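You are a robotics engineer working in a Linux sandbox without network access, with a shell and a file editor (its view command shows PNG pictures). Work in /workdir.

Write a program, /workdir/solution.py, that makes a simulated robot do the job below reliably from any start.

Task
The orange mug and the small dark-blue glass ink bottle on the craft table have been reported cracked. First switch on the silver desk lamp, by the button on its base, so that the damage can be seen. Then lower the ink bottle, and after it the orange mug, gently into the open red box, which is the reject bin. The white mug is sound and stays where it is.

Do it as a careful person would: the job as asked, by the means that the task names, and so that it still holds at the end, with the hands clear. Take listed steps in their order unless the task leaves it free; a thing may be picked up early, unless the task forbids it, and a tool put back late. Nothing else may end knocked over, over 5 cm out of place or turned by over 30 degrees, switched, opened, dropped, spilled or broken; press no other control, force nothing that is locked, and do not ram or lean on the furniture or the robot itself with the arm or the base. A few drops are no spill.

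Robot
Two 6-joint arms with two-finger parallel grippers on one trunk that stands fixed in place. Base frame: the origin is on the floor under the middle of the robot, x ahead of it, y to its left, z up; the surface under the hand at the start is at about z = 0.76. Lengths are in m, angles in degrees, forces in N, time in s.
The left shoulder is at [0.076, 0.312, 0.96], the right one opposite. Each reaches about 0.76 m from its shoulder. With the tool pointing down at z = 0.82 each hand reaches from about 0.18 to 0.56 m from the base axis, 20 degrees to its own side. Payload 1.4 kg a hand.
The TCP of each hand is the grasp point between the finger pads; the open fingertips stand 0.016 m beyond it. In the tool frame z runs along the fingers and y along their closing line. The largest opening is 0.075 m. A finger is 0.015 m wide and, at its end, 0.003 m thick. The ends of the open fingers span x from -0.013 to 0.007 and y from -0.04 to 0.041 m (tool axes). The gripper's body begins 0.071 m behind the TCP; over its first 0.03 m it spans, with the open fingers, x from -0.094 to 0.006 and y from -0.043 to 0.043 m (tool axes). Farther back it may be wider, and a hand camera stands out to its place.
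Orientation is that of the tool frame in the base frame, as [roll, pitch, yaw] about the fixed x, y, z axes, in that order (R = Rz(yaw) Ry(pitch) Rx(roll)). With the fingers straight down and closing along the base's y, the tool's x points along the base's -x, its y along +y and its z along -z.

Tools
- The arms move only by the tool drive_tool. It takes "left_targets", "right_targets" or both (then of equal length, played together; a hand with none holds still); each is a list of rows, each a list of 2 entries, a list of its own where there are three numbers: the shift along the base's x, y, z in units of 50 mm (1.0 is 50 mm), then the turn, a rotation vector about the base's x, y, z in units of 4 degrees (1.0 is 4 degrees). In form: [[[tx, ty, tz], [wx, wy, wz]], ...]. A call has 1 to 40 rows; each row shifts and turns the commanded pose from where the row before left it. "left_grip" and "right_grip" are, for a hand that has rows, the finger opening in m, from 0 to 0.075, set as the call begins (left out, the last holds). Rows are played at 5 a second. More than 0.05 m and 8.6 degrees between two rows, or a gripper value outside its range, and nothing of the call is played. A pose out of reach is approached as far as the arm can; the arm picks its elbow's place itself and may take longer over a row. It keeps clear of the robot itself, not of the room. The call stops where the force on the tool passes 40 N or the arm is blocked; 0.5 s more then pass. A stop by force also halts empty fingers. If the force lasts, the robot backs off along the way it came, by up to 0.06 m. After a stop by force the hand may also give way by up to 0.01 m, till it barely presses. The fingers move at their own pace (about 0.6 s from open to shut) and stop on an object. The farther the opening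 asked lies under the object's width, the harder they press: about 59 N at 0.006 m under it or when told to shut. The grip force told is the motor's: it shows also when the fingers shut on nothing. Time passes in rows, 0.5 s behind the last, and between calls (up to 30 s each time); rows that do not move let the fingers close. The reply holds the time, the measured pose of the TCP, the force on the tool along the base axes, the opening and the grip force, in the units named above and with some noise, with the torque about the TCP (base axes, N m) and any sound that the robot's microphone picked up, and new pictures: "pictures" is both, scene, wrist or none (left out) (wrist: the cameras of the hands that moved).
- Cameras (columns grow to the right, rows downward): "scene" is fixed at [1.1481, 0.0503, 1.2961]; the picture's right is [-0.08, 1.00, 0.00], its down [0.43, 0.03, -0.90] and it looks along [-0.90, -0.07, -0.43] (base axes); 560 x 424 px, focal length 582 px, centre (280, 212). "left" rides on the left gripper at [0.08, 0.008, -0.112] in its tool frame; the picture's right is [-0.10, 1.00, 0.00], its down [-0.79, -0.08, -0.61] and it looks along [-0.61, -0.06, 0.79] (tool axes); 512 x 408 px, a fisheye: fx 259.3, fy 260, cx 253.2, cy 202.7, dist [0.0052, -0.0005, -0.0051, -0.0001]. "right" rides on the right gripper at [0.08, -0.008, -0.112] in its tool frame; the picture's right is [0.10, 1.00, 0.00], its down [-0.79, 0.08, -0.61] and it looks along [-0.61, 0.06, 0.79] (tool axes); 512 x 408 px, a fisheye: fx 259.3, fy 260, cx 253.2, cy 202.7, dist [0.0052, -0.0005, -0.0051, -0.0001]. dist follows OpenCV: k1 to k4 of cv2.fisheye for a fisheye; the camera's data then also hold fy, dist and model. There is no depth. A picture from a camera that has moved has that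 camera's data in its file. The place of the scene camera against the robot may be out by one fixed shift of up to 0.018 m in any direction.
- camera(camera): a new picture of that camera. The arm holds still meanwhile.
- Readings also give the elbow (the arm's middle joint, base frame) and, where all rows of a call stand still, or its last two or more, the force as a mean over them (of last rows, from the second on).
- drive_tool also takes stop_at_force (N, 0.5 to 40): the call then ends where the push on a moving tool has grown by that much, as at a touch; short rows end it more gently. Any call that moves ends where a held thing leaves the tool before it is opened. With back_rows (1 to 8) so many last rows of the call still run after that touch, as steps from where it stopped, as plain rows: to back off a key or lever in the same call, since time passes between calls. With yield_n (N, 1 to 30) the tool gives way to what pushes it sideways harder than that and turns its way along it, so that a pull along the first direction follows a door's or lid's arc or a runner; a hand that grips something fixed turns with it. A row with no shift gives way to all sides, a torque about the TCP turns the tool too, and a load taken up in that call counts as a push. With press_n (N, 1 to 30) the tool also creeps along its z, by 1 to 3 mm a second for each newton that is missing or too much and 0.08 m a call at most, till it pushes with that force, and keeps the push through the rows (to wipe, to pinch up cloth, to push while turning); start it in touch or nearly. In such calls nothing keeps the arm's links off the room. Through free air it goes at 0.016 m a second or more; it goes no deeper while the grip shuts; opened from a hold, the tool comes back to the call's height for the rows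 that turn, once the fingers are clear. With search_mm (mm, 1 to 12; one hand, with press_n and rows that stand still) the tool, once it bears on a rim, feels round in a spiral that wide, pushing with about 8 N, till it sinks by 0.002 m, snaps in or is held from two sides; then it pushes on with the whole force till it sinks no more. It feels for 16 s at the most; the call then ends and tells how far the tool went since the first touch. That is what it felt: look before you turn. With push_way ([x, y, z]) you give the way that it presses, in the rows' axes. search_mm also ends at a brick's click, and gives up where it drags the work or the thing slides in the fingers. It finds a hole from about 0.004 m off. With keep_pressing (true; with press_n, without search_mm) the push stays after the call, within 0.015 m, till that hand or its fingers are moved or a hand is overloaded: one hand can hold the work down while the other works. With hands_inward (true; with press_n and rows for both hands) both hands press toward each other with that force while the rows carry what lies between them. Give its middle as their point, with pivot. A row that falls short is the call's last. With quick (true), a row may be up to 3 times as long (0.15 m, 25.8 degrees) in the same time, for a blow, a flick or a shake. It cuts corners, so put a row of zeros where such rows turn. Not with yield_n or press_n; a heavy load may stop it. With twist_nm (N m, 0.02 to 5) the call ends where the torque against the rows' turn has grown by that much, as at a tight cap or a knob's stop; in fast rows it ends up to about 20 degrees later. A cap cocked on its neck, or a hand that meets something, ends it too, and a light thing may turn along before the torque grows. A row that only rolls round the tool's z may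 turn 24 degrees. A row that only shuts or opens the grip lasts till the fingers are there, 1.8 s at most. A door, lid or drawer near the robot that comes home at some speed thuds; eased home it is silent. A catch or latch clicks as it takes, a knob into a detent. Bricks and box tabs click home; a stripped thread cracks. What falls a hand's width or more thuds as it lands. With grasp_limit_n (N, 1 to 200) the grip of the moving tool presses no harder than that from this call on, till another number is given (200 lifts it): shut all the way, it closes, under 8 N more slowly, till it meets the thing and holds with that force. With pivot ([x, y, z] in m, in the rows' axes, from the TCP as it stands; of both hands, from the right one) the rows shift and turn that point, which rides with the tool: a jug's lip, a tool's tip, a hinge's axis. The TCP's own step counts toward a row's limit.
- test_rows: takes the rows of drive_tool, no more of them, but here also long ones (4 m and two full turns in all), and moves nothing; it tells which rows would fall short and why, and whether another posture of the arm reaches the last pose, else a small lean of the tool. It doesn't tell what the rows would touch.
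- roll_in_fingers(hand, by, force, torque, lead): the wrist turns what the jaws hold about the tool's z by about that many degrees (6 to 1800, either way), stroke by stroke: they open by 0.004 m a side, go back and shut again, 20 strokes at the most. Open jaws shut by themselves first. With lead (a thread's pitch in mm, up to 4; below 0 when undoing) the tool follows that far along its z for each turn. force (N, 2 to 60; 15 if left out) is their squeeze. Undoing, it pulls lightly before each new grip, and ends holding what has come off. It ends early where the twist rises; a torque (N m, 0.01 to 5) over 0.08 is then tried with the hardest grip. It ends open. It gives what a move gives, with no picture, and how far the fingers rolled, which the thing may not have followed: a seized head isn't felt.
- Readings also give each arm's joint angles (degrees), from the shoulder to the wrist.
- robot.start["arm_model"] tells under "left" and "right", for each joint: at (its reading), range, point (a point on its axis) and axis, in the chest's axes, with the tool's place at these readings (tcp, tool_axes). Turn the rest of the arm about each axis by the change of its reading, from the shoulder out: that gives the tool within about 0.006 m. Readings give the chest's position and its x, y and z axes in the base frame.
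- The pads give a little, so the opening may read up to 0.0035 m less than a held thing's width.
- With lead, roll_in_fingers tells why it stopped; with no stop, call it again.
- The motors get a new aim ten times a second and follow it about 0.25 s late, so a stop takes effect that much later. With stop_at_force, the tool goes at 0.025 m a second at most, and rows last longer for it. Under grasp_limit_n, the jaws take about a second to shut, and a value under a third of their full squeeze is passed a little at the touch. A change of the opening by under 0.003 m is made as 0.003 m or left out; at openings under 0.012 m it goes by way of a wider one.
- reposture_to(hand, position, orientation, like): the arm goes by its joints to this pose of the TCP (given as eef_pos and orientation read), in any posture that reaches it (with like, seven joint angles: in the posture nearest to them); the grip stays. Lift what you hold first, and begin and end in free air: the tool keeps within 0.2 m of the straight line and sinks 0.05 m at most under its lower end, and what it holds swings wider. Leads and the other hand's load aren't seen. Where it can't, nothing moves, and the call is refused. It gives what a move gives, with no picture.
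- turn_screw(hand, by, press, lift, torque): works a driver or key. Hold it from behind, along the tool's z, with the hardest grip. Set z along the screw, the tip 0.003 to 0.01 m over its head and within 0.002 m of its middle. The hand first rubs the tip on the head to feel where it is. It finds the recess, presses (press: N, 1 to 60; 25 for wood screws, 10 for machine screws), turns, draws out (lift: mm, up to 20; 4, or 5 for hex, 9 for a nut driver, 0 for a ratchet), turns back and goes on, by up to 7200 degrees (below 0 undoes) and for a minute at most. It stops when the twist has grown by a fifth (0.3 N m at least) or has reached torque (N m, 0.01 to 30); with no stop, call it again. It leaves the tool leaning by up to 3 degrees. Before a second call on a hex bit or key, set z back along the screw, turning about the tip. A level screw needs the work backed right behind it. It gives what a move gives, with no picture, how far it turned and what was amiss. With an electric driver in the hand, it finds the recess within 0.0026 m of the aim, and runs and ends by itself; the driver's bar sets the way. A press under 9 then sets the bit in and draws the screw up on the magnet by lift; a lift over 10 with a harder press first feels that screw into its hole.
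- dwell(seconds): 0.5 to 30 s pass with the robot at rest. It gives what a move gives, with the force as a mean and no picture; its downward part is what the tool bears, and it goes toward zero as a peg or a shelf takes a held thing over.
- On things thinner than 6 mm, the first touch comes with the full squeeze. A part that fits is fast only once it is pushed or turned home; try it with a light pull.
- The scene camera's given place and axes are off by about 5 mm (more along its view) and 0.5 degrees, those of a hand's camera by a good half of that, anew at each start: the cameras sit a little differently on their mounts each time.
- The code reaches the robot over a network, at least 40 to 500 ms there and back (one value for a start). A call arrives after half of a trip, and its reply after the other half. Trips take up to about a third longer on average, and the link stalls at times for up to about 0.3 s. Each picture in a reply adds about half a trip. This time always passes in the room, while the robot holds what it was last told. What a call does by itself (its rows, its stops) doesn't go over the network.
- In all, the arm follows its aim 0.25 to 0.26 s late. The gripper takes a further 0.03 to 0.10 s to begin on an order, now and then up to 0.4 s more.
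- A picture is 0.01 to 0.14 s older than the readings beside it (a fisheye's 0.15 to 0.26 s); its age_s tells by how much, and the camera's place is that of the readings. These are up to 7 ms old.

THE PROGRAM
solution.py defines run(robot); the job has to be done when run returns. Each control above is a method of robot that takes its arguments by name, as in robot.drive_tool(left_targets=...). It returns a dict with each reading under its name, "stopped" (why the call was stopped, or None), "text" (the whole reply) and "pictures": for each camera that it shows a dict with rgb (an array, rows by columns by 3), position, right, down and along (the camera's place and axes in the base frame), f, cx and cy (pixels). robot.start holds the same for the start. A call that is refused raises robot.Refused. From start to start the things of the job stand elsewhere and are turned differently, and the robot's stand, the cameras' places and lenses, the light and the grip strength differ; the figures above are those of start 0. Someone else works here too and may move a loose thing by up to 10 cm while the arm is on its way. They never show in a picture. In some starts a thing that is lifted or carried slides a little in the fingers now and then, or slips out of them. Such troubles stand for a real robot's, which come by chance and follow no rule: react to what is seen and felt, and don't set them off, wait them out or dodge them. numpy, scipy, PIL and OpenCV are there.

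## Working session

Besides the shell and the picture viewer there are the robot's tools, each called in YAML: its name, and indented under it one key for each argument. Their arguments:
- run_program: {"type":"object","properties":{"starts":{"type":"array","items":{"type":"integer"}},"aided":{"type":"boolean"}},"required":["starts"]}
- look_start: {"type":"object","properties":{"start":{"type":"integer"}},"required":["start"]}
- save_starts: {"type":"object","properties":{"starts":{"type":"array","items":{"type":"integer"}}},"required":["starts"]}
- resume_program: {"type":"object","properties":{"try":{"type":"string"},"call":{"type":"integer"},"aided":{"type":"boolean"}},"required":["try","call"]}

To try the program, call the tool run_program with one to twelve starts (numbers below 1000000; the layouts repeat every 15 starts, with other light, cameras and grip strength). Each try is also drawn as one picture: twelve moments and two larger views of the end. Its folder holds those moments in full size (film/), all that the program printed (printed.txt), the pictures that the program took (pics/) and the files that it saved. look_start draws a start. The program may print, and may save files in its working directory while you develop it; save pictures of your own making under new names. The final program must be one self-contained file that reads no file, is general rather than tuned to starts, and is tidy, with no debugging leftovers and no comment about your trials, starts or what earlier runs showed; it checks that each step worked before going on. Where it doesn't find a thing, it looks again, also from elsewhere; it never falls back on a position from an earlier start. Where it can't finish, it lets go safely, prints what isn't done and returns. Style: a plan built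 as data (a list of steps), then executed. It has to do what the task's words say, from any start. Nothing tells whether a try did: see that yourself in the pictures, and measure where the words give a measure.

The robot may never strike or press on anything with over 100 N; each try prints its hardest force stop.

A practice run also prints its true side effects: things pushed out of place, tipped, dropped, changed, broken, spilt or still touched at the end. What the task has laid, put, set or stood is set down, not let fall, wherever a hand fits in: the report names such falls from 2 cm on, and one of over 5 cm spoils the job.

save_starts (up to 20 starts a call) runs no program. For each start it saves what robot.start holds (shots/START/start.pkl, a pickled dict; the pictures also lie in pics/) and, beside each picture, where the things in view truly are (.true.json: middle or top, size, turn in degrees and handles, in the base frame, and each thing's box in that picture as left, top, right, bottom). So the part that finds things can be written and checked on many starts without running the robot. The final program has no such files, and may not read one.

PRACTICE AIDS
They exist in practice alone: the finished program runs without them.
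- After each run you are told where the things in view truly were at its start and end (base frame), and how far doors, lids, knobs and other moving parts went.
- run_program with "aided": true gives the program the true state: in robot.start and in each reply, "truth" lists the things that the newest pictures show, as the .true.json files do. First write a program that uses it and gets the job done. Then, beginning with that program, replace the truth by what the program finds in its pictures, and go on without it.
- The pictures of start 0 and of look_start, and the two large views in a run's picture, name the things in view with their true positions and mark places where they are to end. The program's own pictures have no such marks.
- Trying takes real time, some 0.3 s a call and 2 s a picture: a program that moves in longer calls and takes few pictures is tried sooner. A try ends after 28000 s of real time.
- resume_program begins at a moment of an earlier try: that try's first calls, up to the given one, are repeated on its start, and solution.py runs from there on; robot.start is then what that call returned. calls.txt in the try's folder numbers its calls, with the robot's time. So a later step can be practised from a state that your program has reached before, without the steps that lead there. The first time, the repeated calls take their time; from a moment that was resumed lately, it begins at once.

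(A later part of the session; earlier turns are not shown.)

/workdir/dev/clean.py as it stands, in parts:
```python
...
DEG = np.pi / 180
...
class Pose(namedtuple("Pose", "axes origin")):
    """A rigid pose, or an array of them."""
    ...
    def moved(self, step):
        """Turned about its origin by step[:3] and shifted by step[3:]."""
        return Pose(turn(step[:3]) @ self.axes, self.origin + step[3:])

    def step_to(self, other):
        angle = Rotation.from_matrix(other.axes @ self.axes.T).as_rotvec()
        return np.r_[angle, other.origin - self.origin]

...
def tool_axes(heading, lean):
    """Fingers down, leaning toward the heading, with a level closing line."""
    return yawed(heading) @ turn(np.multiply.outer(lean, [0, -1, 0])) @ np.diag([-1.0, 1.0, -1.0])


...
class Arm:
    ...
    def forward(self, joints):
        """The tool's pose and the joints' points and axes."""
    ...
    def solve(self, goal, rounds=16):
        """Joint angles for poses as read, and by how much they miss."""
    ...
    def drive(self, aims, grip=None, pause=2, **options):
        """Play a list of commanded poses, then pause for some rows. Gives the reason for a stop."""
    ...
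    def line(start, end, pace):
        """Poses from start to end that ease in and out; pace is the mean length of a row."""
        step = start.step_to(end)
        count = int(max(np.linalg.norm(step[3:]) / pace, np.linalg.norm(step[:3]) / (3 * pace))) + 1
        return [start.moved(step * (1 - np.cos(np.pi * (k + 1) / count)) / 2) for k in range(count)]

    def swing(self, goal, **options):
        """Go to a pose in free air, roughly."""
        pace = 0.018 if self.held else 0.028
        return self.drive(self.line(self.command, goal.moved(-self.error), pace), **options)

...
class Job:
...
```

```bash
cd /workdir && cut -c1-220 runs/005_start0/printed.txt | head -150
```

```text
#3 t=2.4 r glide<rise<lookout at [ 0.396 -0.3    0.912] off [1.2 0.1 1.6] gap 0.075 F [-1.0, 0.7, -1.7] q3 89  
#4 t=5.3 r swing<travel<lookout at [ 0.229 -0.19   1.048] off [-0.9  0.3 -1.9] gap 0.075 F [0.3, 0.0, -2.7] q3 101  
#5   LOOK r err [ 1.7 -2.7 -0.1] [-1. -1.  3.] bottle(11,-8,0) box(9,-10,0) 0.4s
#6 t=8.2 r swing<travel<lookout at [ 0.325 -0.082  1.029] off [-4.7 -2.4 -0.7] gap 0.075 F [-2.8, -3.6, -2.2] q3 86  
#7   LOOK r err [ 1.5 -2.  -0. ] [-1. -1.  5.] bottle(8,-8,-0) box(7,-10,0) lamp(10,-8,2) mug(8,-10,169) 0.4s
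Done: find the things on the table
      plan [0.455 0.221 0.8  ] heading -31 lean 40 room 20 0.0s
#8 t=12.1 l swing<travel<home_in at [0.358 0.242 0.922] off [1.1 1.2 2.5] gap 0.0 F [0.9, 0.6, 1.3] q3 137  
#9   LOOK l err [-1.3 -2.5 -1.6] [ 0. -1.  4.] bottle(6,-4,-0) box(7,-6,1) lamp(6,-1,1) mug(6,-5,123) 0.3s
      plan [0.452 0.228 0.8  ] heading -31 lean 40 room 20 0.0s
#10 t=14.6 l swing<travel<home_in at [0.427 0.232 0.859] off [-4.6  0.  -1. ] gap 0.0 F [-3.5, 0.1, 0.8] q3 129  
#11   LOOK l err [-1.4 -2.4 -1.6] [ 1. -0.  5.] bottle(6,-4,0) box(6,-6,1) lamp(6,-1,1) mug(6,-6,123) 0.3s
      plan [0.452 0.229 0.8  ] heading -31 lean 40 room 20 0.0s
#12 t=18.2 l glide<settle<home_in at [0.454 0.228 0.826] off [ 2.3 -0.3  1.5] gap 0.0 F [-3.1, 1.2, -0.3] q3 126  
#13 t=20.1 l glide<settle<home_in at [0.448 0.23  0.821] off [-4.2  0.9 -4.3] gap 0.0 F [0.0, 0.2, 1.5] q3 128  
#14 t=22.0 l glide<settle<home_in at [0.454 0.228 0.828] off [ 1.5 -0.6  3.3] gap 0.0 F [0.4, -0.4, -2.2] q3 126  
#15   LOOK l err [-1.2 -2.3 -1.6] [ 1. -0.  6.] bottle(6,-5,-0) lamp(6,-2,1) mug(7,-7,-83) 0.3s
      plan [0.452 0.228 0.8  ] heading -31 lean 40 room 20 0.0s
#17 t=25.5 l glide<settle<switch_on_lamp at [0.446 0.229 0.803] off [-5.8  0.9 -4.4] gap 0.0 F [-0.5, -0.4, 2.4] q3 129  
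#18 t=27.1 l glide<settle<switch_on_lamp at [0.451 0.228 0.807] off [-1.  -0.6 -0.9] gap 0.0 F [-2.7, 0.9, 0.8] q3 128  
#19 t=28.9 l glide<settle<switch_on_lamp at [0.456 0.228 0.813] off [ 3.9 -0.2  4.7] gap 0.0 F [1.1, 0.2, -1.9] q3 128  
#20 t=31.8 l touch<switch_on_lamp<run at [0.468 0.226 0.797]  gap 0.0 F [0.0, 1.0, 0.9] q3 129  stopped in row 11 (left hand): the force on the tool changed by as much as 
#21 t=33.9 l glide<switch_on_lamp<run at [0.457 0.229 0.831] off [2.7 1.4 2.3] gap 0.0 F [0.5, -1.1, -1.9] q3 126  
glow 200.6756 213.31883
      plan [0.452 0.228 0.8  ] heading -31 lean 40 room 20 0.0s
#23 t=36.3 l swing<travel<home_in at [0.355 0.246 0.919] off [ 1.3 -0.2 -0.6] gap 0.0 F [0.4, -0.5, -0.4] q3 137  
#24   LOOK l err [-1.2 -2.3 -2. ] [ 0. -2.  6.] bottle(6,-5,-0) box(6,-7,0) lamp(6,-2,1) mug(6,-6,128) 0.3s
      plan [0.453 0.228 0.8  ] heading -31 lean 40 room 20 0.0s
#25 t=38.7 l swing<travel<home_in at [0.428 0.232 0.857] off [-5.6  0.6 -2.4] gap 0.0 F [-3.5, 1.5, -0.1] q3 129  
#26   LOOK l err [-1.4 -2.3 -2. ] [ 3. -1.  6.] bottle(6,-5,0) box(5,-7,0) lamp(7,-2,0) mug(6,-7,126) 0.3s
      plan [0.453 0.228 0.8  ] heading -31 lean 40 room 20 0.0s
#27 t=42.4 l glide<settle<home_in at [0.454 0.228 0.824] off [ 0.4 -0.4 -0.7] gap 0.0 F [-4.7, 0.7, 1.5] q3 126  
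#28   LOOK l err [-1.2 -2.3 -1.9] [ 3. -1.  6.] bottle(6,-5,-0) lamp(7,-2,0) mug(6,-7,125) 0.3s
      plan [0.453 0.228 0.8  ] heading -31 lean 40 room 20 0.0s
#30 t=45.4 l glide<settle<switch_on_lamp at [0.452 0.228 0.804] off [-1.5  0.5 -3.5] gap 0.0 F [1.1, -0.3, 1.5] q3 128  
#31 t=46.9 l glide<settle<switch_on_lamp at [0.452 0.228 0.808] off [-0.9 -0.1 -0.2] gap 0.0 F [4.4, 0.4, -2.5] q3 129  
#32 t=50.2 l touch<switch_on_lamp<run at [0.472 0.225 0.797]  gap 0.0 F [1.9, 0.0, 0.4] q3 130  stopped in row 13 (left hand): the force on the tool changed by as much as  heard: click
#33 t=52.3 l glide<switch_on_lamp<run at [0.454 0.227 0.825] off [-0.1 -0.5  0.5] gap 0.0 F [0.3, 0.8, -2.2] q3 126  
glow 202.60513 250.41464
#35 t=55.7 l glide<rise<park_left at [0.453 0.227 0.911] off [-1.1  0.2  1.3] gap 0.0 F [0.1, -0.2, -2.4] q3 117  
#36 t=59.0 l swing<travel<park_left at [0.258 0.397 0.976] off [-2.2 -2.6 -3.8] gap 0.0 F [-0.9, -1.8, -2.0] q3 122  
Done: switch on the desk lamp
      plan [0.424 0.05  0.793] heading 66 lean 14 room 20 0.0s
#37 t=62.3 r swing<travel<home_in at [0.393 0.018 0.901] off [-2.3 -4.   2.8] gap 0.075 F [-4.6, -3.6, -0.5] q3 60  
#38   LOOK r err [ 2.1 -1.7  0.3] [ 3. -1.  0.] bottle(5,-5,0) box(6,-5,1) mug(5,-6,1) 0.3s
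      plan [0.419 0.056 0.792] heading -4 lean 18 room 21 0.0s
#39 t=66.9 r swing<travel<home_in at [0.386 0.025 0.892] off [-4.3 -2.2 -5. ] gap 0.075 F [-0.3, -1.1, -1.9] q3 64  
#40   LOOK r err [ 1.5 -1.6  0.1] [ 1.  0. -0.] bottle(6,-5,-0) box(6,-5,0) lamp(184,212,56) mug(4,-6,1) 0.3s
      plan [0.419 0.055 0.792] heading -4 lean 18 room 21 0.0s
#41 t=71.3 r glide<settle<home_in at [0.421 0.057 0.856] off [1.4 2.1 3.2] gap 0.075 F [-6.0, -5.5, -0.7] q3 49  
#42 t=72.8 r glide<settle<home_in at [0.42  0.055 0.854] off [ 0.2 -0.1  1.2] gap 0.075 F [-2.1, -1.7, 0.1] q3 50  
#43   LOOK r err [ 1.3 -1.4  0.2] [ 1.  1. -1.] bottle(6,-5,0) box(6,-6,0) mug(4,-6,1) 0.3s
      plan [0.42  0.055 0.792] heading -4 lean 18 room 21 0.0s
#44 t=77.5 r glide<settle<take at [0.413 0.048 0.785] off [-6.2 -6.8 -7.2] gap 0.075 F [-0.1, 0.0, 1.9] q3 61  
#45 t=79.3 r glide<settle<take at [0.417 0.054 0.787] off [-2.6 -0.8 -5.2] gap 0.075 F [-4.5, -5.2, 0.5] q3 59  
#46 t=80.7 r glide<settle<take at [0.412 0.051 0.784] off [-7.5 -4.  -8.4] gap 0.075 F [0.7, 0.2, 0.1] q3 60  stopped in row 2 (right hand): the force on the tool changed by as much as 
#47   LOOK r err [ 1.4 -1.4  0.1] [ 3. -2. -1.] bottle(6,-5,0) box(6,-6,0) 0.5s
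#48 t=83.5 r glide<settle<take at [0.421 0.058 0.796] off [2.  2.9 4. ] gap 0.075 F [4.3, 3.3, -1.0] q3 58  
#49 t=85.5 r glide<settle<take at [0.417 0.054 0.789] off [-2.2 -1.4 -3.1] gap 0.075 F [4.2, 5.2, 0.8] q3 59  
#50 t=86.7 r glide<settle<take at [0.418 0.053 0.79 ] off [-1.2 -2.  -2. ] gap 0.075 F [0.9, 0.4, 0.5] q3 58  stopped in row 2 (right hand): the force on the tool changed by as much as 
#51   LOOK r err [ 1.4 -1.5  0.2] [ 3. -2. -1.] bottle(6,-5,-0) box(6,-6,0) 0.5s
#52 t=90.3 r grip<take<put_in_box at [0.419 0.053 0.791]  gap 0.0512 F [-2.4, -2.3, 0.7] q3 58  
#53 t=94.1 r glide<rise<take at [0.419 0.052 0.897] off [ 0.  -1.7 -3.7] gap 0.0512 F [-1.7, -1.0, -2.6] q3 36 foot 106.1 
#54   LOOK r err [ 1.5 -1.4  0.1] [0. 1. 1.] HELD bottle [ 3. -4.  4.] tilt 1/1.0 in tool [ 3. -0. 29.] box(6,-6,0) lamp(7,-3,1) 0.4s
      plan [ 0.432 -0.132  0.793] heading -7 lean 17 room 17 0.3s
#55 t=98.5 r swing<travel<home_in at [ 0.402 -0.144  0.903] off [ -3.1  -0.2 -10.2] gap 0.0512 F [3.1, 1.6, -0.8] q3 94 foot 113.0 
#56   LOOK r err [ 1.3 -1.5 -0. ] [ 2. -0.  5.] HELD bottle [ 3. -5.  3.] tilt 3/2.0 in tool [ 2. -0. 32.] box(5,-6,-0) mug(4,-7,1) 0.3s
      plan [ 0.428 -0.146  0.795] heading -7 lean 18 room 16 0.3s
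#57 t=102.1 r glide<settle<home_in at [ 0.426 -0.146  0.882] off [-2.2 -0.4 -7.7] gap 0.0512 F [-3.6, -1.4, -2.1] q3 94 foot 90.5 
#58 t=103.7 r glide<settle<home_in at [ 0.428 -0.144  0.885] off [-0.4  1.3 -5. ] gap 0.0512 F [2.6, 0.7, -2.2] q3 94 foot 93.7 
#59 t=105.2 r glide<settle<home_in at [ 0.428 -0.145  0.889] off [ 0.3  0.3 -0.5] gap 0.0512 F [0.1, 0.1, -3.8] q3 94 foot 98.4 
#60   LOOK r err [ 1.3 -1.5  0. ] [ 2. -1.  5.] HELD bottle [ 1. -5.  3.] tilt 2/1.0 in tool [ 5. -0. 30.] box(5,-6,0) lamp(334,89,46) mug(4,-7,1) 0.3s
      plan [ 0.43  -0.146  0.794] heading -7 lean 19 room 16 0.3s
#61 t=111.4 r glide<settle<lower_into_box at [ 0.425 -0.148  0.802] off [-4.8 -2.1 -9.9] gap 0.0512 F [0.4, 0.0, 0.1] q3 103 foot 11.0 
#62 t=113.1 r glide<settle<lower_into_box at [ 0.424 -0.148  0.801] off [ -5.5  -1.9 -11.3] gap 0.0512 F [2.7, 1.8, -2.1] q3 104 foot 9.8 
#63 t=115.0 r glide<settle<lower_into_box at [ 0.432 -0.143  0.815] off [1.9 2.6 3.3] gap 0.0512 F [2.0, 0.5, -1.8] q3 103 foot 25.0 
#64   LOOK r err [ 1.5 -1.6 -0. ] [ 2. -3.  5.] box(5,-6,0) mug(5,-6,1) 0.3s
#65 t=118.2 r touch<set_down<lower_into_box at [ 0.435 -0.143  0.798]  gap 0.0512 F [1.3, 0.3, 0.0] q3 105 foot 6.9 stopped in row 10 (right hand): the force on the tool changed by as much as
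#66 t=120.3 r grip<set_down<lower_into_box at [ 0.436 -0.144  0.798]  gap 0.0632 F [0.3, -0.2, -0.3] q3 105  
#67 t=124.0 r glide<rise<set_down at [ 0.439 -0.143  0.91 ] off [3.3 1.1 0.2] gap 0.0632 F [0.1, 0.5, -2.1] q3 92  
#68 t=126.5 r swing<travel<inspect_box at [ 0.434 -0.158  0.981] off [0.8 0.2 0.6] gap 0.075 F [-5.5, -1.0, -2.7] q3 68  
#69   LOOK r err [ 1.6 -1.9  0.2] [ 3. -2.  6.] box(5,-6,0) mug(5,-6,1) TRULYMOVED bottle [7. 3.] 0deg 0.3s
#70 t=129.9 r swing<travel<inspect_box at [ 0.473 -0.146  0.982] off [ 2.3 -1.4  1.5] gap 0.075 F [-4.7, -2.7, -2.7] q3 48  
#71   LOOK r err [ 1.7 -2.   0.2] [ 4. -3.  5.] bottle(4,-5,0) box(4,-6,0) mug(4,-6,1) 0.2s
Done: lower the ink bottle into the red box
      plan [0.562 0.026 0.833] heading 34 lean 36 room 17 0.0s
#72 t=133.2 r swing<travel<home_in at [0.53  0.004 0.928] off [ 1.8 -0.6  4.6] gap 0.0382 F [2.4, 0.5, 1.2] q3 58  
#73   LOOK r err [ 1.3 -2.   0.5] [ 2. -4.  4.] box(3,-6,0) mug(4,-7,1) 0.2s
      plan [0.562 0.026 0.833] heading 34 lean 36 room 17 0.0s
#74 t=136.3 r glide<settle<home_in at [0.544 0.014 0.898] off [-18.8 -12.1  20.2] gap 0.0382 F [1.2, 0.3, -0.1] q3 53  stopped in row 5 (right hand): the force on the tool changed by as much as 
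#75 t=137.8 r swing<travel<home_in at [0.532 0.006 0.923] off [ 3.3  1.7 -0.4] gap 0.0382 F [4.4, 4.0, 1.4] q3 57  
#76   LOOK r err [ 1.3 -1.9  0.6] [ 2. -3.  3.] box(3,-6,0) mug(4,-7,1) 0.2s
      plan [0.563 0.025 0.833] heading 34 lean 36 room 17 0.0s
#77 t=139.6 r glide<settle<home_in at [0.534 0.007 0.924] off [-28.6 -18.3  45.4] gap 0.0382 F [1.3, 1.2, 1.1] q3 56  stopped in row 3 (right hand): the force on the tool changed by as much as 
#78 t=140.9 r swing<travel<home_in at [0.527 0.003 0.913] off [-2.1 -0.8 -9.7] gap 0.0382 F [0.7, 1.3, -1.0] q3 58  
#79   LOOK r err [ 1.3 -1.9  0.6] [ 2. -3.  3.] box(3,-6,0) mug(4,-7,2) 0.2s
      plan [0.563 0.025 0.833] heading 34 lean 36 room 17 0.0s
#80 t=143.5 r glide<settle<home_in at [0.532 0.005 0.904] off [-30.3 -19.9  25.8] gap 0.0382 F [3.8, 2.6, 0.5] q3 55  stopped in row 4 (right hand): the force on the tool changed by as much as 
#81 t=144.8 r swing<travel<home_in at [0.527 0.002 0.918] off [-2.  -1.8 -4.8] gap 0.0382 F [5.3, 3.3, 0.6] q3 58  
#82   LOOK r err [ 1.3 -1.9  0.7] [ 2. -3.  3.] box(3,-6,0) mug(5,-7,2) 0.2s
      plan [0.563 0.025 0.833] heading 34 lean 36 room 17 0.0s
#83 t=147.5 r glide<settle<home_in at [0.534 0.007 0.905] off [-28.7 -18.2  26.7] gap 0.0382 F [3.3, 1.6, -0.2] q3 55  stopped in row 4 (right hand): the force on the tool changed by as much as 
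Trouble (lower the orange mug into the red box): the hand does not come to rest over the mug
#84 t=151.4 r swing<travel<lookout at [ 0.233 -0.188  1.052] off [2.6 2.  2.4] gap 0.0382 F [2.4, 0.9, 1.0] q3 99  
#85   LOOK r err [ 1.9 -2.1  0. ] [-4.  2.  5.] bottle(5,-5,0) box(4,-6,0) mug(4,-6,2) 0.2s
      plan [0.558 0.024 0.833] heading 24 lean 36 room 17 0.0s
#86 t=155.8 r swing<travel<home_in at [0.524 0.002 0.929] off [-0.4 -0.1  5.9] gap 0.0382 F [-5.8, -2.1, -1.8] q3 58  
#87   LOOK r err [ 1.3 -2.5  1.2] [-1. -2.  3.] box(4,-6,1) lamp(193,189,43) mug(4,-6,2) 0.3s
      plan [0.558 0.024 0.833] heading 24 lean 36 room 17 0.0s
#88 t=160.3 r glide<settle<home_in at [0.559 0.025 0.882] off [1.5 1.2 4.4] gap 0.0382 F [-5.4, -4.2, -0.7] q3 40  
#89 t=161.8 r glide<settle<home_in at [0.556 0.024 0.873] off [-1.3 -0.1 -5.1] gap 0.0382 F [0.5, -0.4, 1.1] q3 42  
#90 t=163.1 r glide<settle<home_in at [0.557 0.022 0.872] off [-1.1 -1.5 -6.3] gap 0.0382 F [-0.2, 0.4, -0.6] q3 41  stopped in row 3 (right hand): the force on the tool changed by as much as 
#91 t=165.2 r glide<rise<home_in at [0.554 0.02  0.909] off [ 1.6  0.7 -0.7] gap 0.0382 F [1.4, 0.8, -2.6] q3 35  
#92 t=166.7 r swing<travel<home_in at [0.523 0.    0.912] off [ -1.3  -1.8 -10.8] gap 0.0382 F [-0.3, 0.6, -1.7] q3 58  
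#93   LOOK r err [ 1.4 -2.5  1.2] [ 1. -3.  2.] box(4,-6,1) mug(4,-6,2) 0.3s
      plan [0.558 0.024 0.833] heading 24 lean 36 room 17 0.0s
#94 t=169.2 r glide<settle<home_in at [ 0.526 -0.001  0.903] off [-31.4 -24.9  25.2] gap 0.0382 F [3.7, 3.1, 0.0] q3 58  stopped in row 3 (right hand): the force on the tool changed by as much as 
#95 t=170.5 r swing<travel<home_in at [0.523 0.002 0.916] off [-1.3 -0.1 -7.2] gap 0.0382 F [-0.1, -0.4, -2.2] q3 56  
#96   LOOK r err [ 1.4 -2.5  1.2] [ 1. -4.  2.] box(4,-6,1) mug(4,-6,2) 0.3s
      plan [0.558 0.024 0.833] heading 24 lean 36 room 17 0.0s
#97 t=172.7 r glide<settle<home_in at [0.526 0.004 0.92 ] off [-31.1 -20.2  41.8] gap 0.0382 F [2.4, 1.3, 0.8] q3 55  stopped in row 3 (right hand): the force on the tool changed by as much as 
#98 t=174.0 r swing<travel<home_in at [0.521 0.    0.911] off [ -3.3  -1.8 -11.8] gap 0.0382 F [4.2, 3.5, 0.3] q3 58  
#99   LOOK r err [ 1.5 -2.5  1.3] [ 1. -3.  2.] box(4,-6,1) mug(4,-6,2) 0.3s
      plan [0.558 0.024 0.833] heading 24 lean 36 room 17 0.0s
#100 t=176.6 r glide<settle<home_in at [0.524 0.002 0.901] off [-33.5 -21.8  23.1] gap 0.0382 F [4.0, 3.6, 0.6] q3 56  stopped in row 4 (right hand): the force on the tool changed by as much as 
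Trouble (lower the orange mug into the red box): the hand does not come to rest over the mug
#101 t=180.5 r swing<travel<lookout at [ 0.231 -0.191  1.05 ] off [ 1.4 -0.7  0.5] gap 0.0382 F [0.8, 0.8, -0.1] q3 99  
#102   LOOK r err [ 1.9 -2.3  0.5] [-4.  0.  5.] bottle(6,-6,-0) box(4,-6,1) mug(3,-5,2) 0.2s
      plan [0.557 0.025 0.833] heading 24 lean 36 room 17 0.0s
#103 t=184.9 r swing<travel<home_in at [0.52  0.002 0.928] off [-3.3 -0.6  4.5] gap 0.0382 F [-7.6, -4.6, -2.4] q3 58  
#104   LOOK r err [ 1.3 -2.6  1.5] [-1. -1.  3.] box(4,-6,1) mug(3,-5,2) 0.3s
      plan [0.557 0.025 0.833] heading 24 lean 36 room 17 0.0s
#105 t=187.1 r glide<settle<home_in at [0.527 0.003 0.916] off [-29.9 -21.1  37.8] gap 0.0382 F [3.6, 2.1, 0.5] q3 56  stopped in row 4 (right hand): the force on the tool changed by as much as 
#106 t=188.4 r swing<travel<home_in at [0.524 0.002 0.92 ] off [ 0.8 -0.7 -2.9] gap 0.0382 F [7.0, 3.4, 0.0] q3 57  
#107   LOOK r err [ 1.4 -2.6  1.7] [-1. -1.  2.] box(4,-6,1) mug(3,-5,2) 0.3s
      plan [0.557 0.024 0.833] heading 24 lean 36 room 17 0.1s
#108 t=190.7 r glide<settle<home_in at [0.525 0.003 0.915] off [-31.7 -21.8  37. ] gap 0.0382 F [4.1, 1.9, 0.3] q3 57  stopped in row 3 (right hand): the force on the tool changed by as much as 
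#109 t=192.0 r swing<travel<home_in at [0.524 0.002 0.916] off [-0.1 -0.1 -7.4] gap 0.0382 F [3.6, 2.3, -0.6] q3 57  
#110   LOOK r err [ 1.4 -2.5  1.7] [-0. -2.  2.] box(4,-6,1) mug(3,-5,2) 0.3s
      plan [0.557 0.025 0.833] heading 24 lean 36 room 17 0.0s
#111 t=194.2 r glide<settle<home_in at [0.527 0.004 0.917] off [-30.5 -20.7  38.6] gap 0.0382 F [1.9, 2.0, 0.1] q3 55  stopped in row 3 (right hand): the force on the tool changed by as much as 
#112 t=195.5 r swing<travel<home_in at [0.523 0.002 0.916] off [-0.4 -1.1 -7.1] gap 0.0382 F [5.2, 3.6, 0.1] q3 57  
#113   LOOK r err [ 1.5 -2.6  1.7] [ 0. -2.  2.] box(4,-6,1) mug(3,-5,2) 0.2s
      plan [0.557 0.025 0.833] heading 24 lean 36 room 17 0.0s
#114 t=197.7 r glide<settle<home_in at [0.524 0.001 0.911] off [-33.2 -23.5  32.6] gap 0.0382 F [3.2, 1.7, 0.6] q3 57  stopped in row 3 (right hand): the force on the tool changed by as much as 
Trouble (lower the orange mug into the red box): the hand does not come to rest over the mug
#115 t=201.5 r swing<travel<lookout at [ 0.232 -0.189  1.053] off [1.6 1.  3.5] gap 0.0382 F [1.3, 0.6, 1.6] q3 98  
#116   LOOK r err [ 1.8 -2.3  1. ] [-3. -0.  4.] bottle(6,-5,-0) box(5,-6,1) mug(2,-5,3) 0.2s
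      plan [0.556 0.025 0.833] heading 24 lean 36 room 17 0.0s
#117 t=205.9 r swing<travel<home_in at [0.521 0.002 0.931] off [-2.  -0.7  7.6] gap 0.0382 F [-6.2, -4.0, -1.7] q3 57  
```

View /workdir/runs/005_start0/film.png

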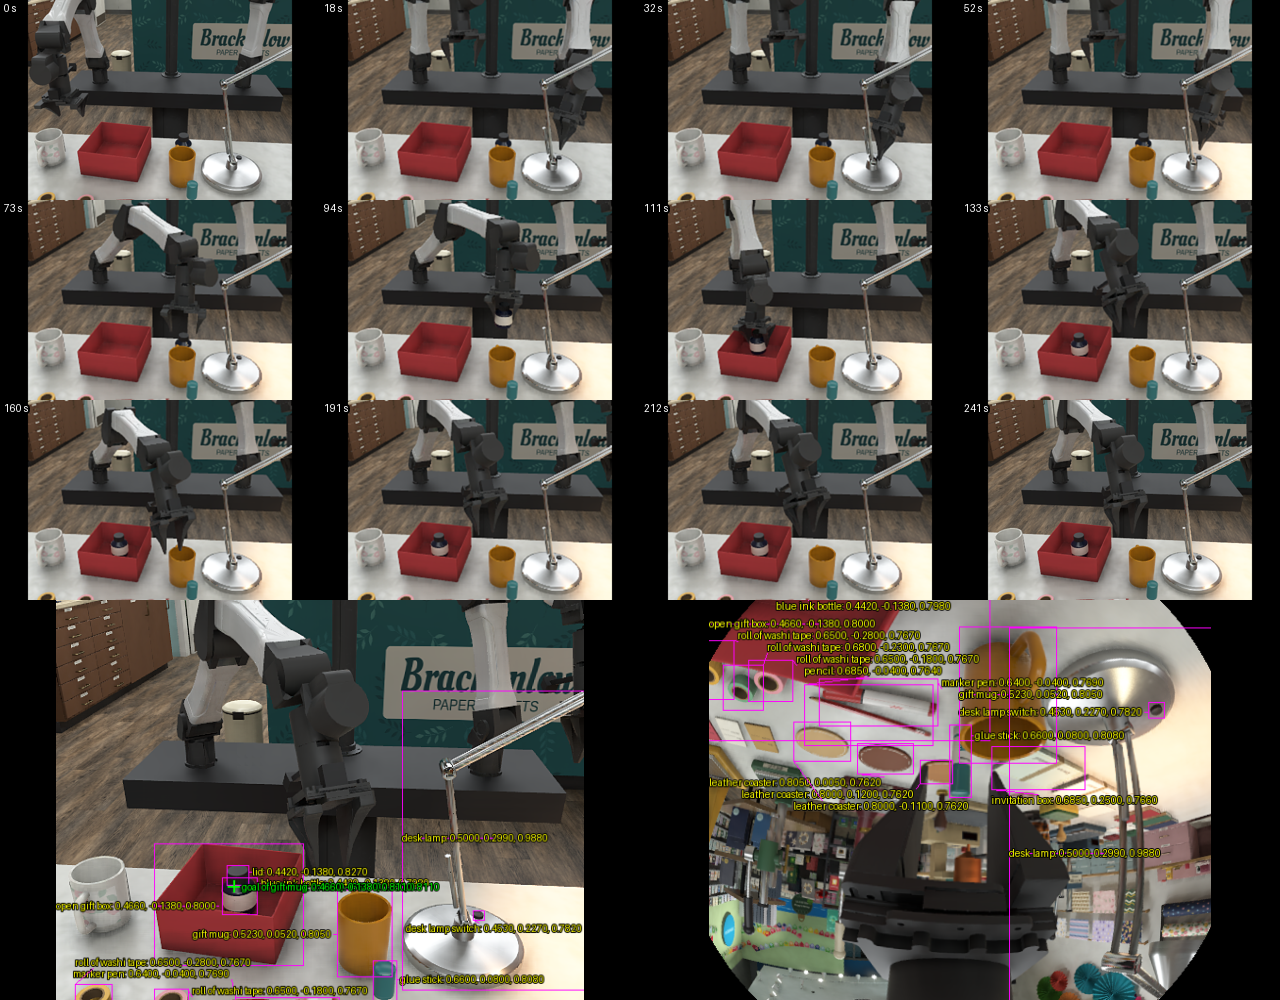

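```bash
cd /workdir && cat > dev/exp_joint.py <<'EOF'

import pickle
def run(robot):
    job = Job(robot); log = []
    for arm, pos, heading, lean in ((job.right, (0.45, -0.05, 0.93), 20, 30), (job.left, (0.36, 0.26, 0.92), -10, 30)):
        arm.swing(Pose(tool_axes(heading * DEG, lean * DEG), np.array(pos)))
        base = arm.command; q0 = arm.solve(base)[0]; f0 = arm.forward(q0)[0]
        def go(dq, tag, pace=0.02, pause=1):
            aim = base.moved(f0.step_to(arm.forward(q0 + dq * DEG)[0]))
            arm.drive(arm.line(arm.command, aim, pace), pause=pause)
            qc, qr = arm.solve(arm.command)[0], arm.solve(arm.reading)[0]
            log.append((arm.side, tag, (qc - q0) / DEG, (qr - q0) / DEG))
            print(arm.side[0], tag, ((qc - q0) / DEG).round(2), ((qr - q0) / DEG).round(2), 'lag', ((qc - qr) / DEG).round(2))
        s = np.array([1, 1, -1, 1, 1, 1.])
        for v in list(np.arange(0.3, 3.1, 0.3)) + list(np.arange(2.7, -3.1, -0.3)): go(s * v, 'stair')
        for v in (0, 0, 3, 3, 0, -3): go(s * v, 'jump')
        for v in (0, 3, 0, -3): go(s * v, 'slow', 0.003)
        for v in (8, 0): go(s * v, 'far', 0.01)
        for v in (0, 0): go(s * v, 'wait', pause=10)
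        for v in (2, 0, 2, 0, 1.5, 0, 1, 0): go(s * v, 'rev')
EOF
cat dev/clean.py dev/exp_joint.py > solution.py
```

```text
(no output)
```

run_program:
  starts: [0,3]
  aided: true

```text
start 0: the program ran to its end; ended at 143 s after 106 calls; force stops 0; side effects: none; picture: runs/006_start0/film.png
truly, at the start (base frame, m): desk lamp switch middle [0.453, 0.227, 0.782], slid to -0.0 (shut 0.0, open 0.002); blue ink bottle middle [0.42, 0.06, 0.794], turned -90.0 degrees; open gift box middle [0.466, -0.138, 0.8], turned 173.0 degrees; gift mug middle [0.523, 0.052, 0.805], turned -167.0 degrees; transfer mug middle [0.499, -0.34, 0.805], turned 0.0 degrees; roll of washi tape middle [0.65, -0.28, 0.767], turned -90.0 degrees; roll of washi tape middle [0.65, -0.18, 0.767], turned -90.0 degrees; roll of washi tape middle [0.68, -0.23, 0.767], turned -90.0 degrees; memo pad middle [0.69, -0.4, 0.764], turned -91.0 degrees; lid middle [0.42, 0.06, 0.823], turned -90.0 degrees; desk lamp middle [0.5, 0.299, 0.988], turned -180.0 degrees; marker pen middle [0.64, -0.04, 0.769], turned -82.0 degrees; memo pad middle [0.7, -0.51, 0.764], turned -94.0 degrees
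truly, at the end (base frame, m): desk lamp switch middle [0.453, 0.227, 0.782], slid to -0.0 (shut 0.0, open 0.002); blue ink bottle middle [0.42, 0.06, 0.794], turned -90.0 degrees; open gift box middle [0.466, -0.138, 0.8], turned 173.0 degrees; gift mug middle [0.523, 0.052, 0.805], turned -167.0 degrees; lid middle [0.42, 0.06, 0.823], turned -90.0 degrees; desk lamp middle [0.5, 0.299, 0.988], turned -180.0 degrees; marker pen middle [0.64, -0.04, 0.769], turned -82.0 degrees; glue stick middle [0.66, 0.08, 0.808], turned -90.0 degrees; pencil middle [0.685, -0.04, 0.764], turned -95.0 degrees; roll of washi tape middle [0.65, -0.18, 0.767], turned -90.0 degrees; transfer mug middle [0.499, -0.34, 0.805], turned 0.0 degrees; roll of washi tape middle [0.68, -0.23, 0.767], turned -90.0 degrees; roll of washi tape middle [0.65, -0.28, 0.767], turned -90.0 degrees; invitation box middle [0.685, 0.25, 0.766], turned -93.0 degrees; leather coaster middle [0.8, -0.11, 0.762], turned -90.0 degrees; leather coaster middle [0.805, 0.005, 0.762], turned -90.0 degrees
truly, parts that move: desk lamp switch slides from 0 (shut) to 2 (open) mm: -0 at the start, -0 to -0 on the way, -0 at the end
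0.15 -0.38 -0.29]
l jump [-0. -0.  0. -0. -0. -0.] [ 0.01 -0.3   0.47 -0.47 -0.06 -0.07] lag [-0.01  0.3  -0.47  0.47  0.06  0.07]
l jump [-0. -0.  0.  0. -0. -0.] [ 0.07 -0.28  0.45 -0.47  0.02 -0.1 ] lag [-0.07  0.28 -0.45  0.47 -0.02  0.1 ]
l jump [ 3.  3. -3.  3.  3.  3.] [ 3.04  2.81 -2.5   2.58  2.84  3.08] lag [-0.04  0.19 -0.5   0.42  0.16 -0.08]
l jump [ 3.  3. -3.  3.  3.  3.] [ 3.04  2.83 -2.54  2.6   2.79  3.  ] lag [-0.04  0.17 -0.46  0.4   0.21  0.  ]
l jump [ 0.  0.  0. -0.  0.  0.] [ 0.21  0.38 -0.29  0.1   0.26  0.09] lag [-0.21 -0.38  0.29 -0.1  -0.26 -0.09]
l jump [-3. -3.  3. -3. -3. -3.] [-2.42 -2.63  2.7  -2.73 -2.2  -2.56] lag [-0.58 -0.37  0.3  -0.27 -0.8  -0.44]
l slow [-0. -0.  0. -0. -0. -0.] [-0.03 -0.38  0.78 -0.6  -0.03 -0.02] lag [ 0.03  0.38 -0.78  0.6   0.03  0.02]
l slow [ 3.  3. -3.  3.  3.  3.] [ 2.88  2.45 -2.16  2.19  2.78  2.76] lag [ 0.12  0.55 -0.84  0.81  0.22  0.24]
l slow [-0.  0.  0. -0. -0. -0.] [ 0.33  0.37 -0.13 -0.06  0.57  0.29] lag [-0.33 -0.37  0.13  0.06 -0.57 -0.29]
l slow [-3. -3.  3. -3. -3. -3.] [-2.52 -2.77  2.68 -2.67 -2.21 -2.55] lag [-0.48 -0.23  0.32 -0.33 -0.79 -0.45]
l far [ 8.  8. -8.  8.  8.  8.] [ 7.78  7.59 -7.3   7.44  7.6   7.51] lag [ 0.22  0.41 -0.7   0.56  0.4   0.49]
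l far [-0. -0.  0. -0. -0. -0.] [ 0.49  0.36 -0.27  0.39  0.81  0.68] lag [-0.49 -0.36  0.27 -0.39 -0.81 -0.68]
l wait [-0.  0.  0. -0. -0. -0.] [ 0.41  0.34 -0.23  0.37  0.67  0.6 ] lag [-0.41 -0.34  0.23 -0.37 -0.67 -0.6 ]
l wait [-0.  0.  0. -0. -0. -0.] [ 0.41  0.33 -0.2   0.35  0.67  0.61] lag [-0.41 -0.33  0.2  -0.35 -0.67 -0.61]
l rev [ 2.  2. -2.  2.  2.  2.] [ 2.1   1.13 -1.04  1.57  2.16  1.99] lag [-0.1   0.87 -0.96  0.43 -0.16  0.01]
l rev [ 0. -0.  0. -0.  0.  0.] [ 0.41  0.23 -0.24  0.29  0.52  0.18] lag [-0.41 -0.23  0.24 -0.29 -0.52 -0.18]
l rev [ 2.  2. -2.  2.  2.  2.] [ 1.9   1.66 -1.19  1.59  1.83  1.54] lag [ 0.1   0.34 -0.81  0.41  0.17  0.46]
l rev [-0.  0.  0. -0. -0. -0.] [ 0.44  0.62 -0.62  0.39  0.49  0.29] lag [-0.44 -0.62  0.62 -0.39 -0.49 -0.29]
l rev [ 1.5  1.5 -1.5  1.5  1.5  1.5] [ 1.5   0.95 -0.64  1.16  1.38  1.46] lag [-0.    0.55 -0.86  0.34  0.12  0.04]
l rev [-0.  0.  0. -0. -0. -0.] [ 0.56  0.18 -0.   -0.    0.64  0.4 ] lag [-0.56 -0.18  0.    0.   -0.64 -0.4 ]
l rev [ 1.  1. -1.  1.  1.  1.] [ 0.92  0.64 -0.23  0.36  0.78  0.96] lag [ 0.08  0.36 -0.77  0.64  0.22  0.04]
l rev [-0. -0.  0. -0.  0. -0.] [ 0.24  0.52 -0.15  0.31  0.35  0.19] lag [-0.24 -0.52  0.15 -0.31 -0.35 -0.19]

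start 3: the program ran to its end; ended at 131 s after 106 calls; force stops 0; side effects: none; picture: runs/006_start3/film.png
truly, at the start (base frame, m): desk lamp switch middle [0.403, 0.227, 0.782], slid to -0.0 (shut 0.0, open 0.002); blue ink bottle middle [0.37, 0.06, 0.794], turned -90.0 degrees; open gift box middle [0.354, -0.178, 0.8], turned -7.0 degrees; gift mug middle [0.488, 0.023, 0.805], turned 89.0 degrees; lid middle [0.37, 0.06, 0.823], turned -90.0 degrees; desk lamp middle [0.45, 0.299, 0.988], turned -180.0 degrees; transfer mug middle [0.449, -0.34, 0.805], turned 0.0 degrees; marker pen middle [0.59, -0.04, 0.769], turned -82.0 degrees; roll of washi tape middle [0.6, -0.18, 0.767], turned -90.0 degrees
truly, at the end (base frame, m): desk lamp switch middle [0.403, 0.227, 0.782], slid to -0.0 (shut 0.0, open 0.002); blue ink bottle middle [0.37, 0.06, 0.794], turned -90.0 degrees; open gift box middle [0.354, -0.178, 0.8], turned -7.0 degrees; gift mug middle [0.488, 0.023, 0.805], turned 89.0 degrees; desk lamp middle [0.45, 0.299, 0.988], turned -180.0 degrees; lid middle [0.37, 0.06, 0.823], turned -90.0 degrees; marker pen middle [0.59, -0.04, 0.769], turned -82.0 degrees; glue stick middle [0.61, 0.08, 0.808], turned -90.0 degrees; pencil middle [0.635, -0.04, 0.764], turned -95.0 degrees; roll of washi tape middle [0.6, -0.18, 0.767], turned -90.0 degrees; roll of washi tape middle [0.63, -0.23, 0.767], turned -90.0 degrees; transfer mug middle [0.449, -0.34, 0.805], turned 0.0 degrees; roll of washi tape middle [0.6, -0.28, 0.767], turned -90.0 degrees; invitation box middle [0.635, 0.25, 0.766], turned -93.0 degrees; leather coaster middle [0.75, -0.11, 0.762], turned -90.0 degrees; leather coaster middle [0.755, 0.005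, 0.762], turned -90.0 degrees
truly, parts that move: desk lamp switch slides from 0 (shut) to 2 (open) mm: -0 at the start, -0 to -0 on the way, -0 at the end
0.57 -0.38 -0.51]
l jump [-0. -0.  0.  0.  0. -0.] [-0.17  0.1   0.41 -0.69 -0.44 -0.22] lag [ 0.17 -0.1  -0.41  0.69  0.44  0.22]
l jump [ 0. -0. -0.  0.  0.  0.] [-0.17  0.11  0.37 -0.67 -0.44 -0.23] lag [ 0.17 -0.11 -0.37  0.67  0.44  0.23]
l jump [ 3.  3. -3.  3.  3.  3.] [ 2.85  2.89 -2.64  2.53  2.5   2.82] lag [ 0.15  0.11 -0.36  0.47  0.5   0.18]
l jump [ 3.  3. -3.  3.  3.  3.] [ 2.84  2.91 -2.66  2.52  2.5   2.82] lag [ 0.16  0.09 -0.34  0.48  0.5   0.18]
l jump [-0. -0. -0.  0.  0. -0.] [ 0.32  0.52 -0.08 -0.14  0.12  0.36] lag [-0.32 -0.52  0.08  0.14 -0.12 -0.36]
l jump [-3. -3.  3. -3. -3. -3.] [-2.5  -2.22  2.61 -2.82 -2.47 -2.39] lag [-0.5  -0.78  0.39 -0.18 -0.53 -0.61]
l slow [-0.  0. -0.  0.  0. -0.] [-0.27 -0.17  0.26 -0.27 -0.24 -0.23] lag [ 0.27  0.17 -0.26  0.27  0.24  0.23]
l slow [ 3.  3. -3.  3.  3.  3.] [ 2.7   2.65 -2.26  2.39  2.53  2.69] lag [ 0.3   0.35 -0.74  0.61  0.47  0.31]
l slow [-0. -0.  0.  0.  0. -0.] [ 0.2   0.74 -0.34  0.39  0.23  0.33] lag [-0.2  -0.74  0.34 -0.39 -0.23 -0.33]
l slow [-3. -3.  3. -3. -3. -3.] [-2.65 -2.8   2.81 -2.63 -2.57 -2.67] lag [-0.35 -0.2   0.19 -0.37 -0.43 -0.33]
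l far [ 8.  8. -8.  8.  8.  8.] [ 7.75  7.8  -7.6   7.72  7.5   7.58] lag [ 0.25  0.2  -0.4   0.28  0.5   0.42]
l far [-0. -0. -0.  0.  0. -0.] [ 0.17  0.69 -0.47  0.38  0.06  0.4 ] lag [-0.17 -0.69  0.47 -0.38 -0.06 -0.4 ]
l wait [ 0. -0. -0.  0.  0.  0.] [ 0.15  0.67 -0.43  0.36  0.05  0.38] lag [-0.15 -0.67  0.43 -0.36 -0.05 -0.38]
l wait [ 0. -0. -0.  0.  0.  0.] [ 0.15  0.68 -0.41  0.33  0.05  0.38] lag [-0.15 -0.68  0.41 -0.33 -0.05 -0.38]
l rev [ 2.  2. -2.  2.  2.  2.] [ 1.75  1.6  -1.17  1.33  1.7   1.68] lag [ 0.25  0.4  -0.83  0.67  0.3   0.32]
l rev [-0. -0. -0.  0. -0. -0.] [ 0.25  0.69 -0.3   0.2   0.3   0.29] lag [-0.25 -0.69  0.3  -0.2  -0.3  -0.29]
l rev [ 2.  2. -2.  2.  2.  2.] [ 1.73  1.32 -0.97  1.42  1.74  1.57] lag [ 0.27  0.68 -1.03  0.58  0.26  0.43]
l rev [-0. -0. -0.  0. -0. -0.] [ 0.4   0.39 -0.41  0.4   0.41  0.34] lag [-0.4  -0.39  0.41 -0.4  -0.41 -0.34]
l rev [ 1.5  1.5 -1.5  1.5  1.5  1.5] [ 1.18  0.97 -0.72  1.12  1.31  1.35] lag [ 0.32  0.53 -0.78  0.38  0.19  0.15]
l rev [-0. -0. -0.  0. -0. -0.] [ 0.29  0.45 -0.12  0.15  0.36  0.24] lag [-0.29 -0.45  0.12 -0.15 -0.36 -0.24]
l rev [ 1.  1. -1.  1.  1.  1.] [ 0.88  0.6  -0.34  0.91  1.07  0.92] lag [ 0.12  0.4  -0.66  0.09 -0.07  0.08]
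l rev [ 0. -0. -0.  0.  0.  0.] [ 0.59  0.46 -0.24  0.26  0.56  0.59] lag [-0.59 -0.46  0.24 -0.26 -0.56 -0.59]
```

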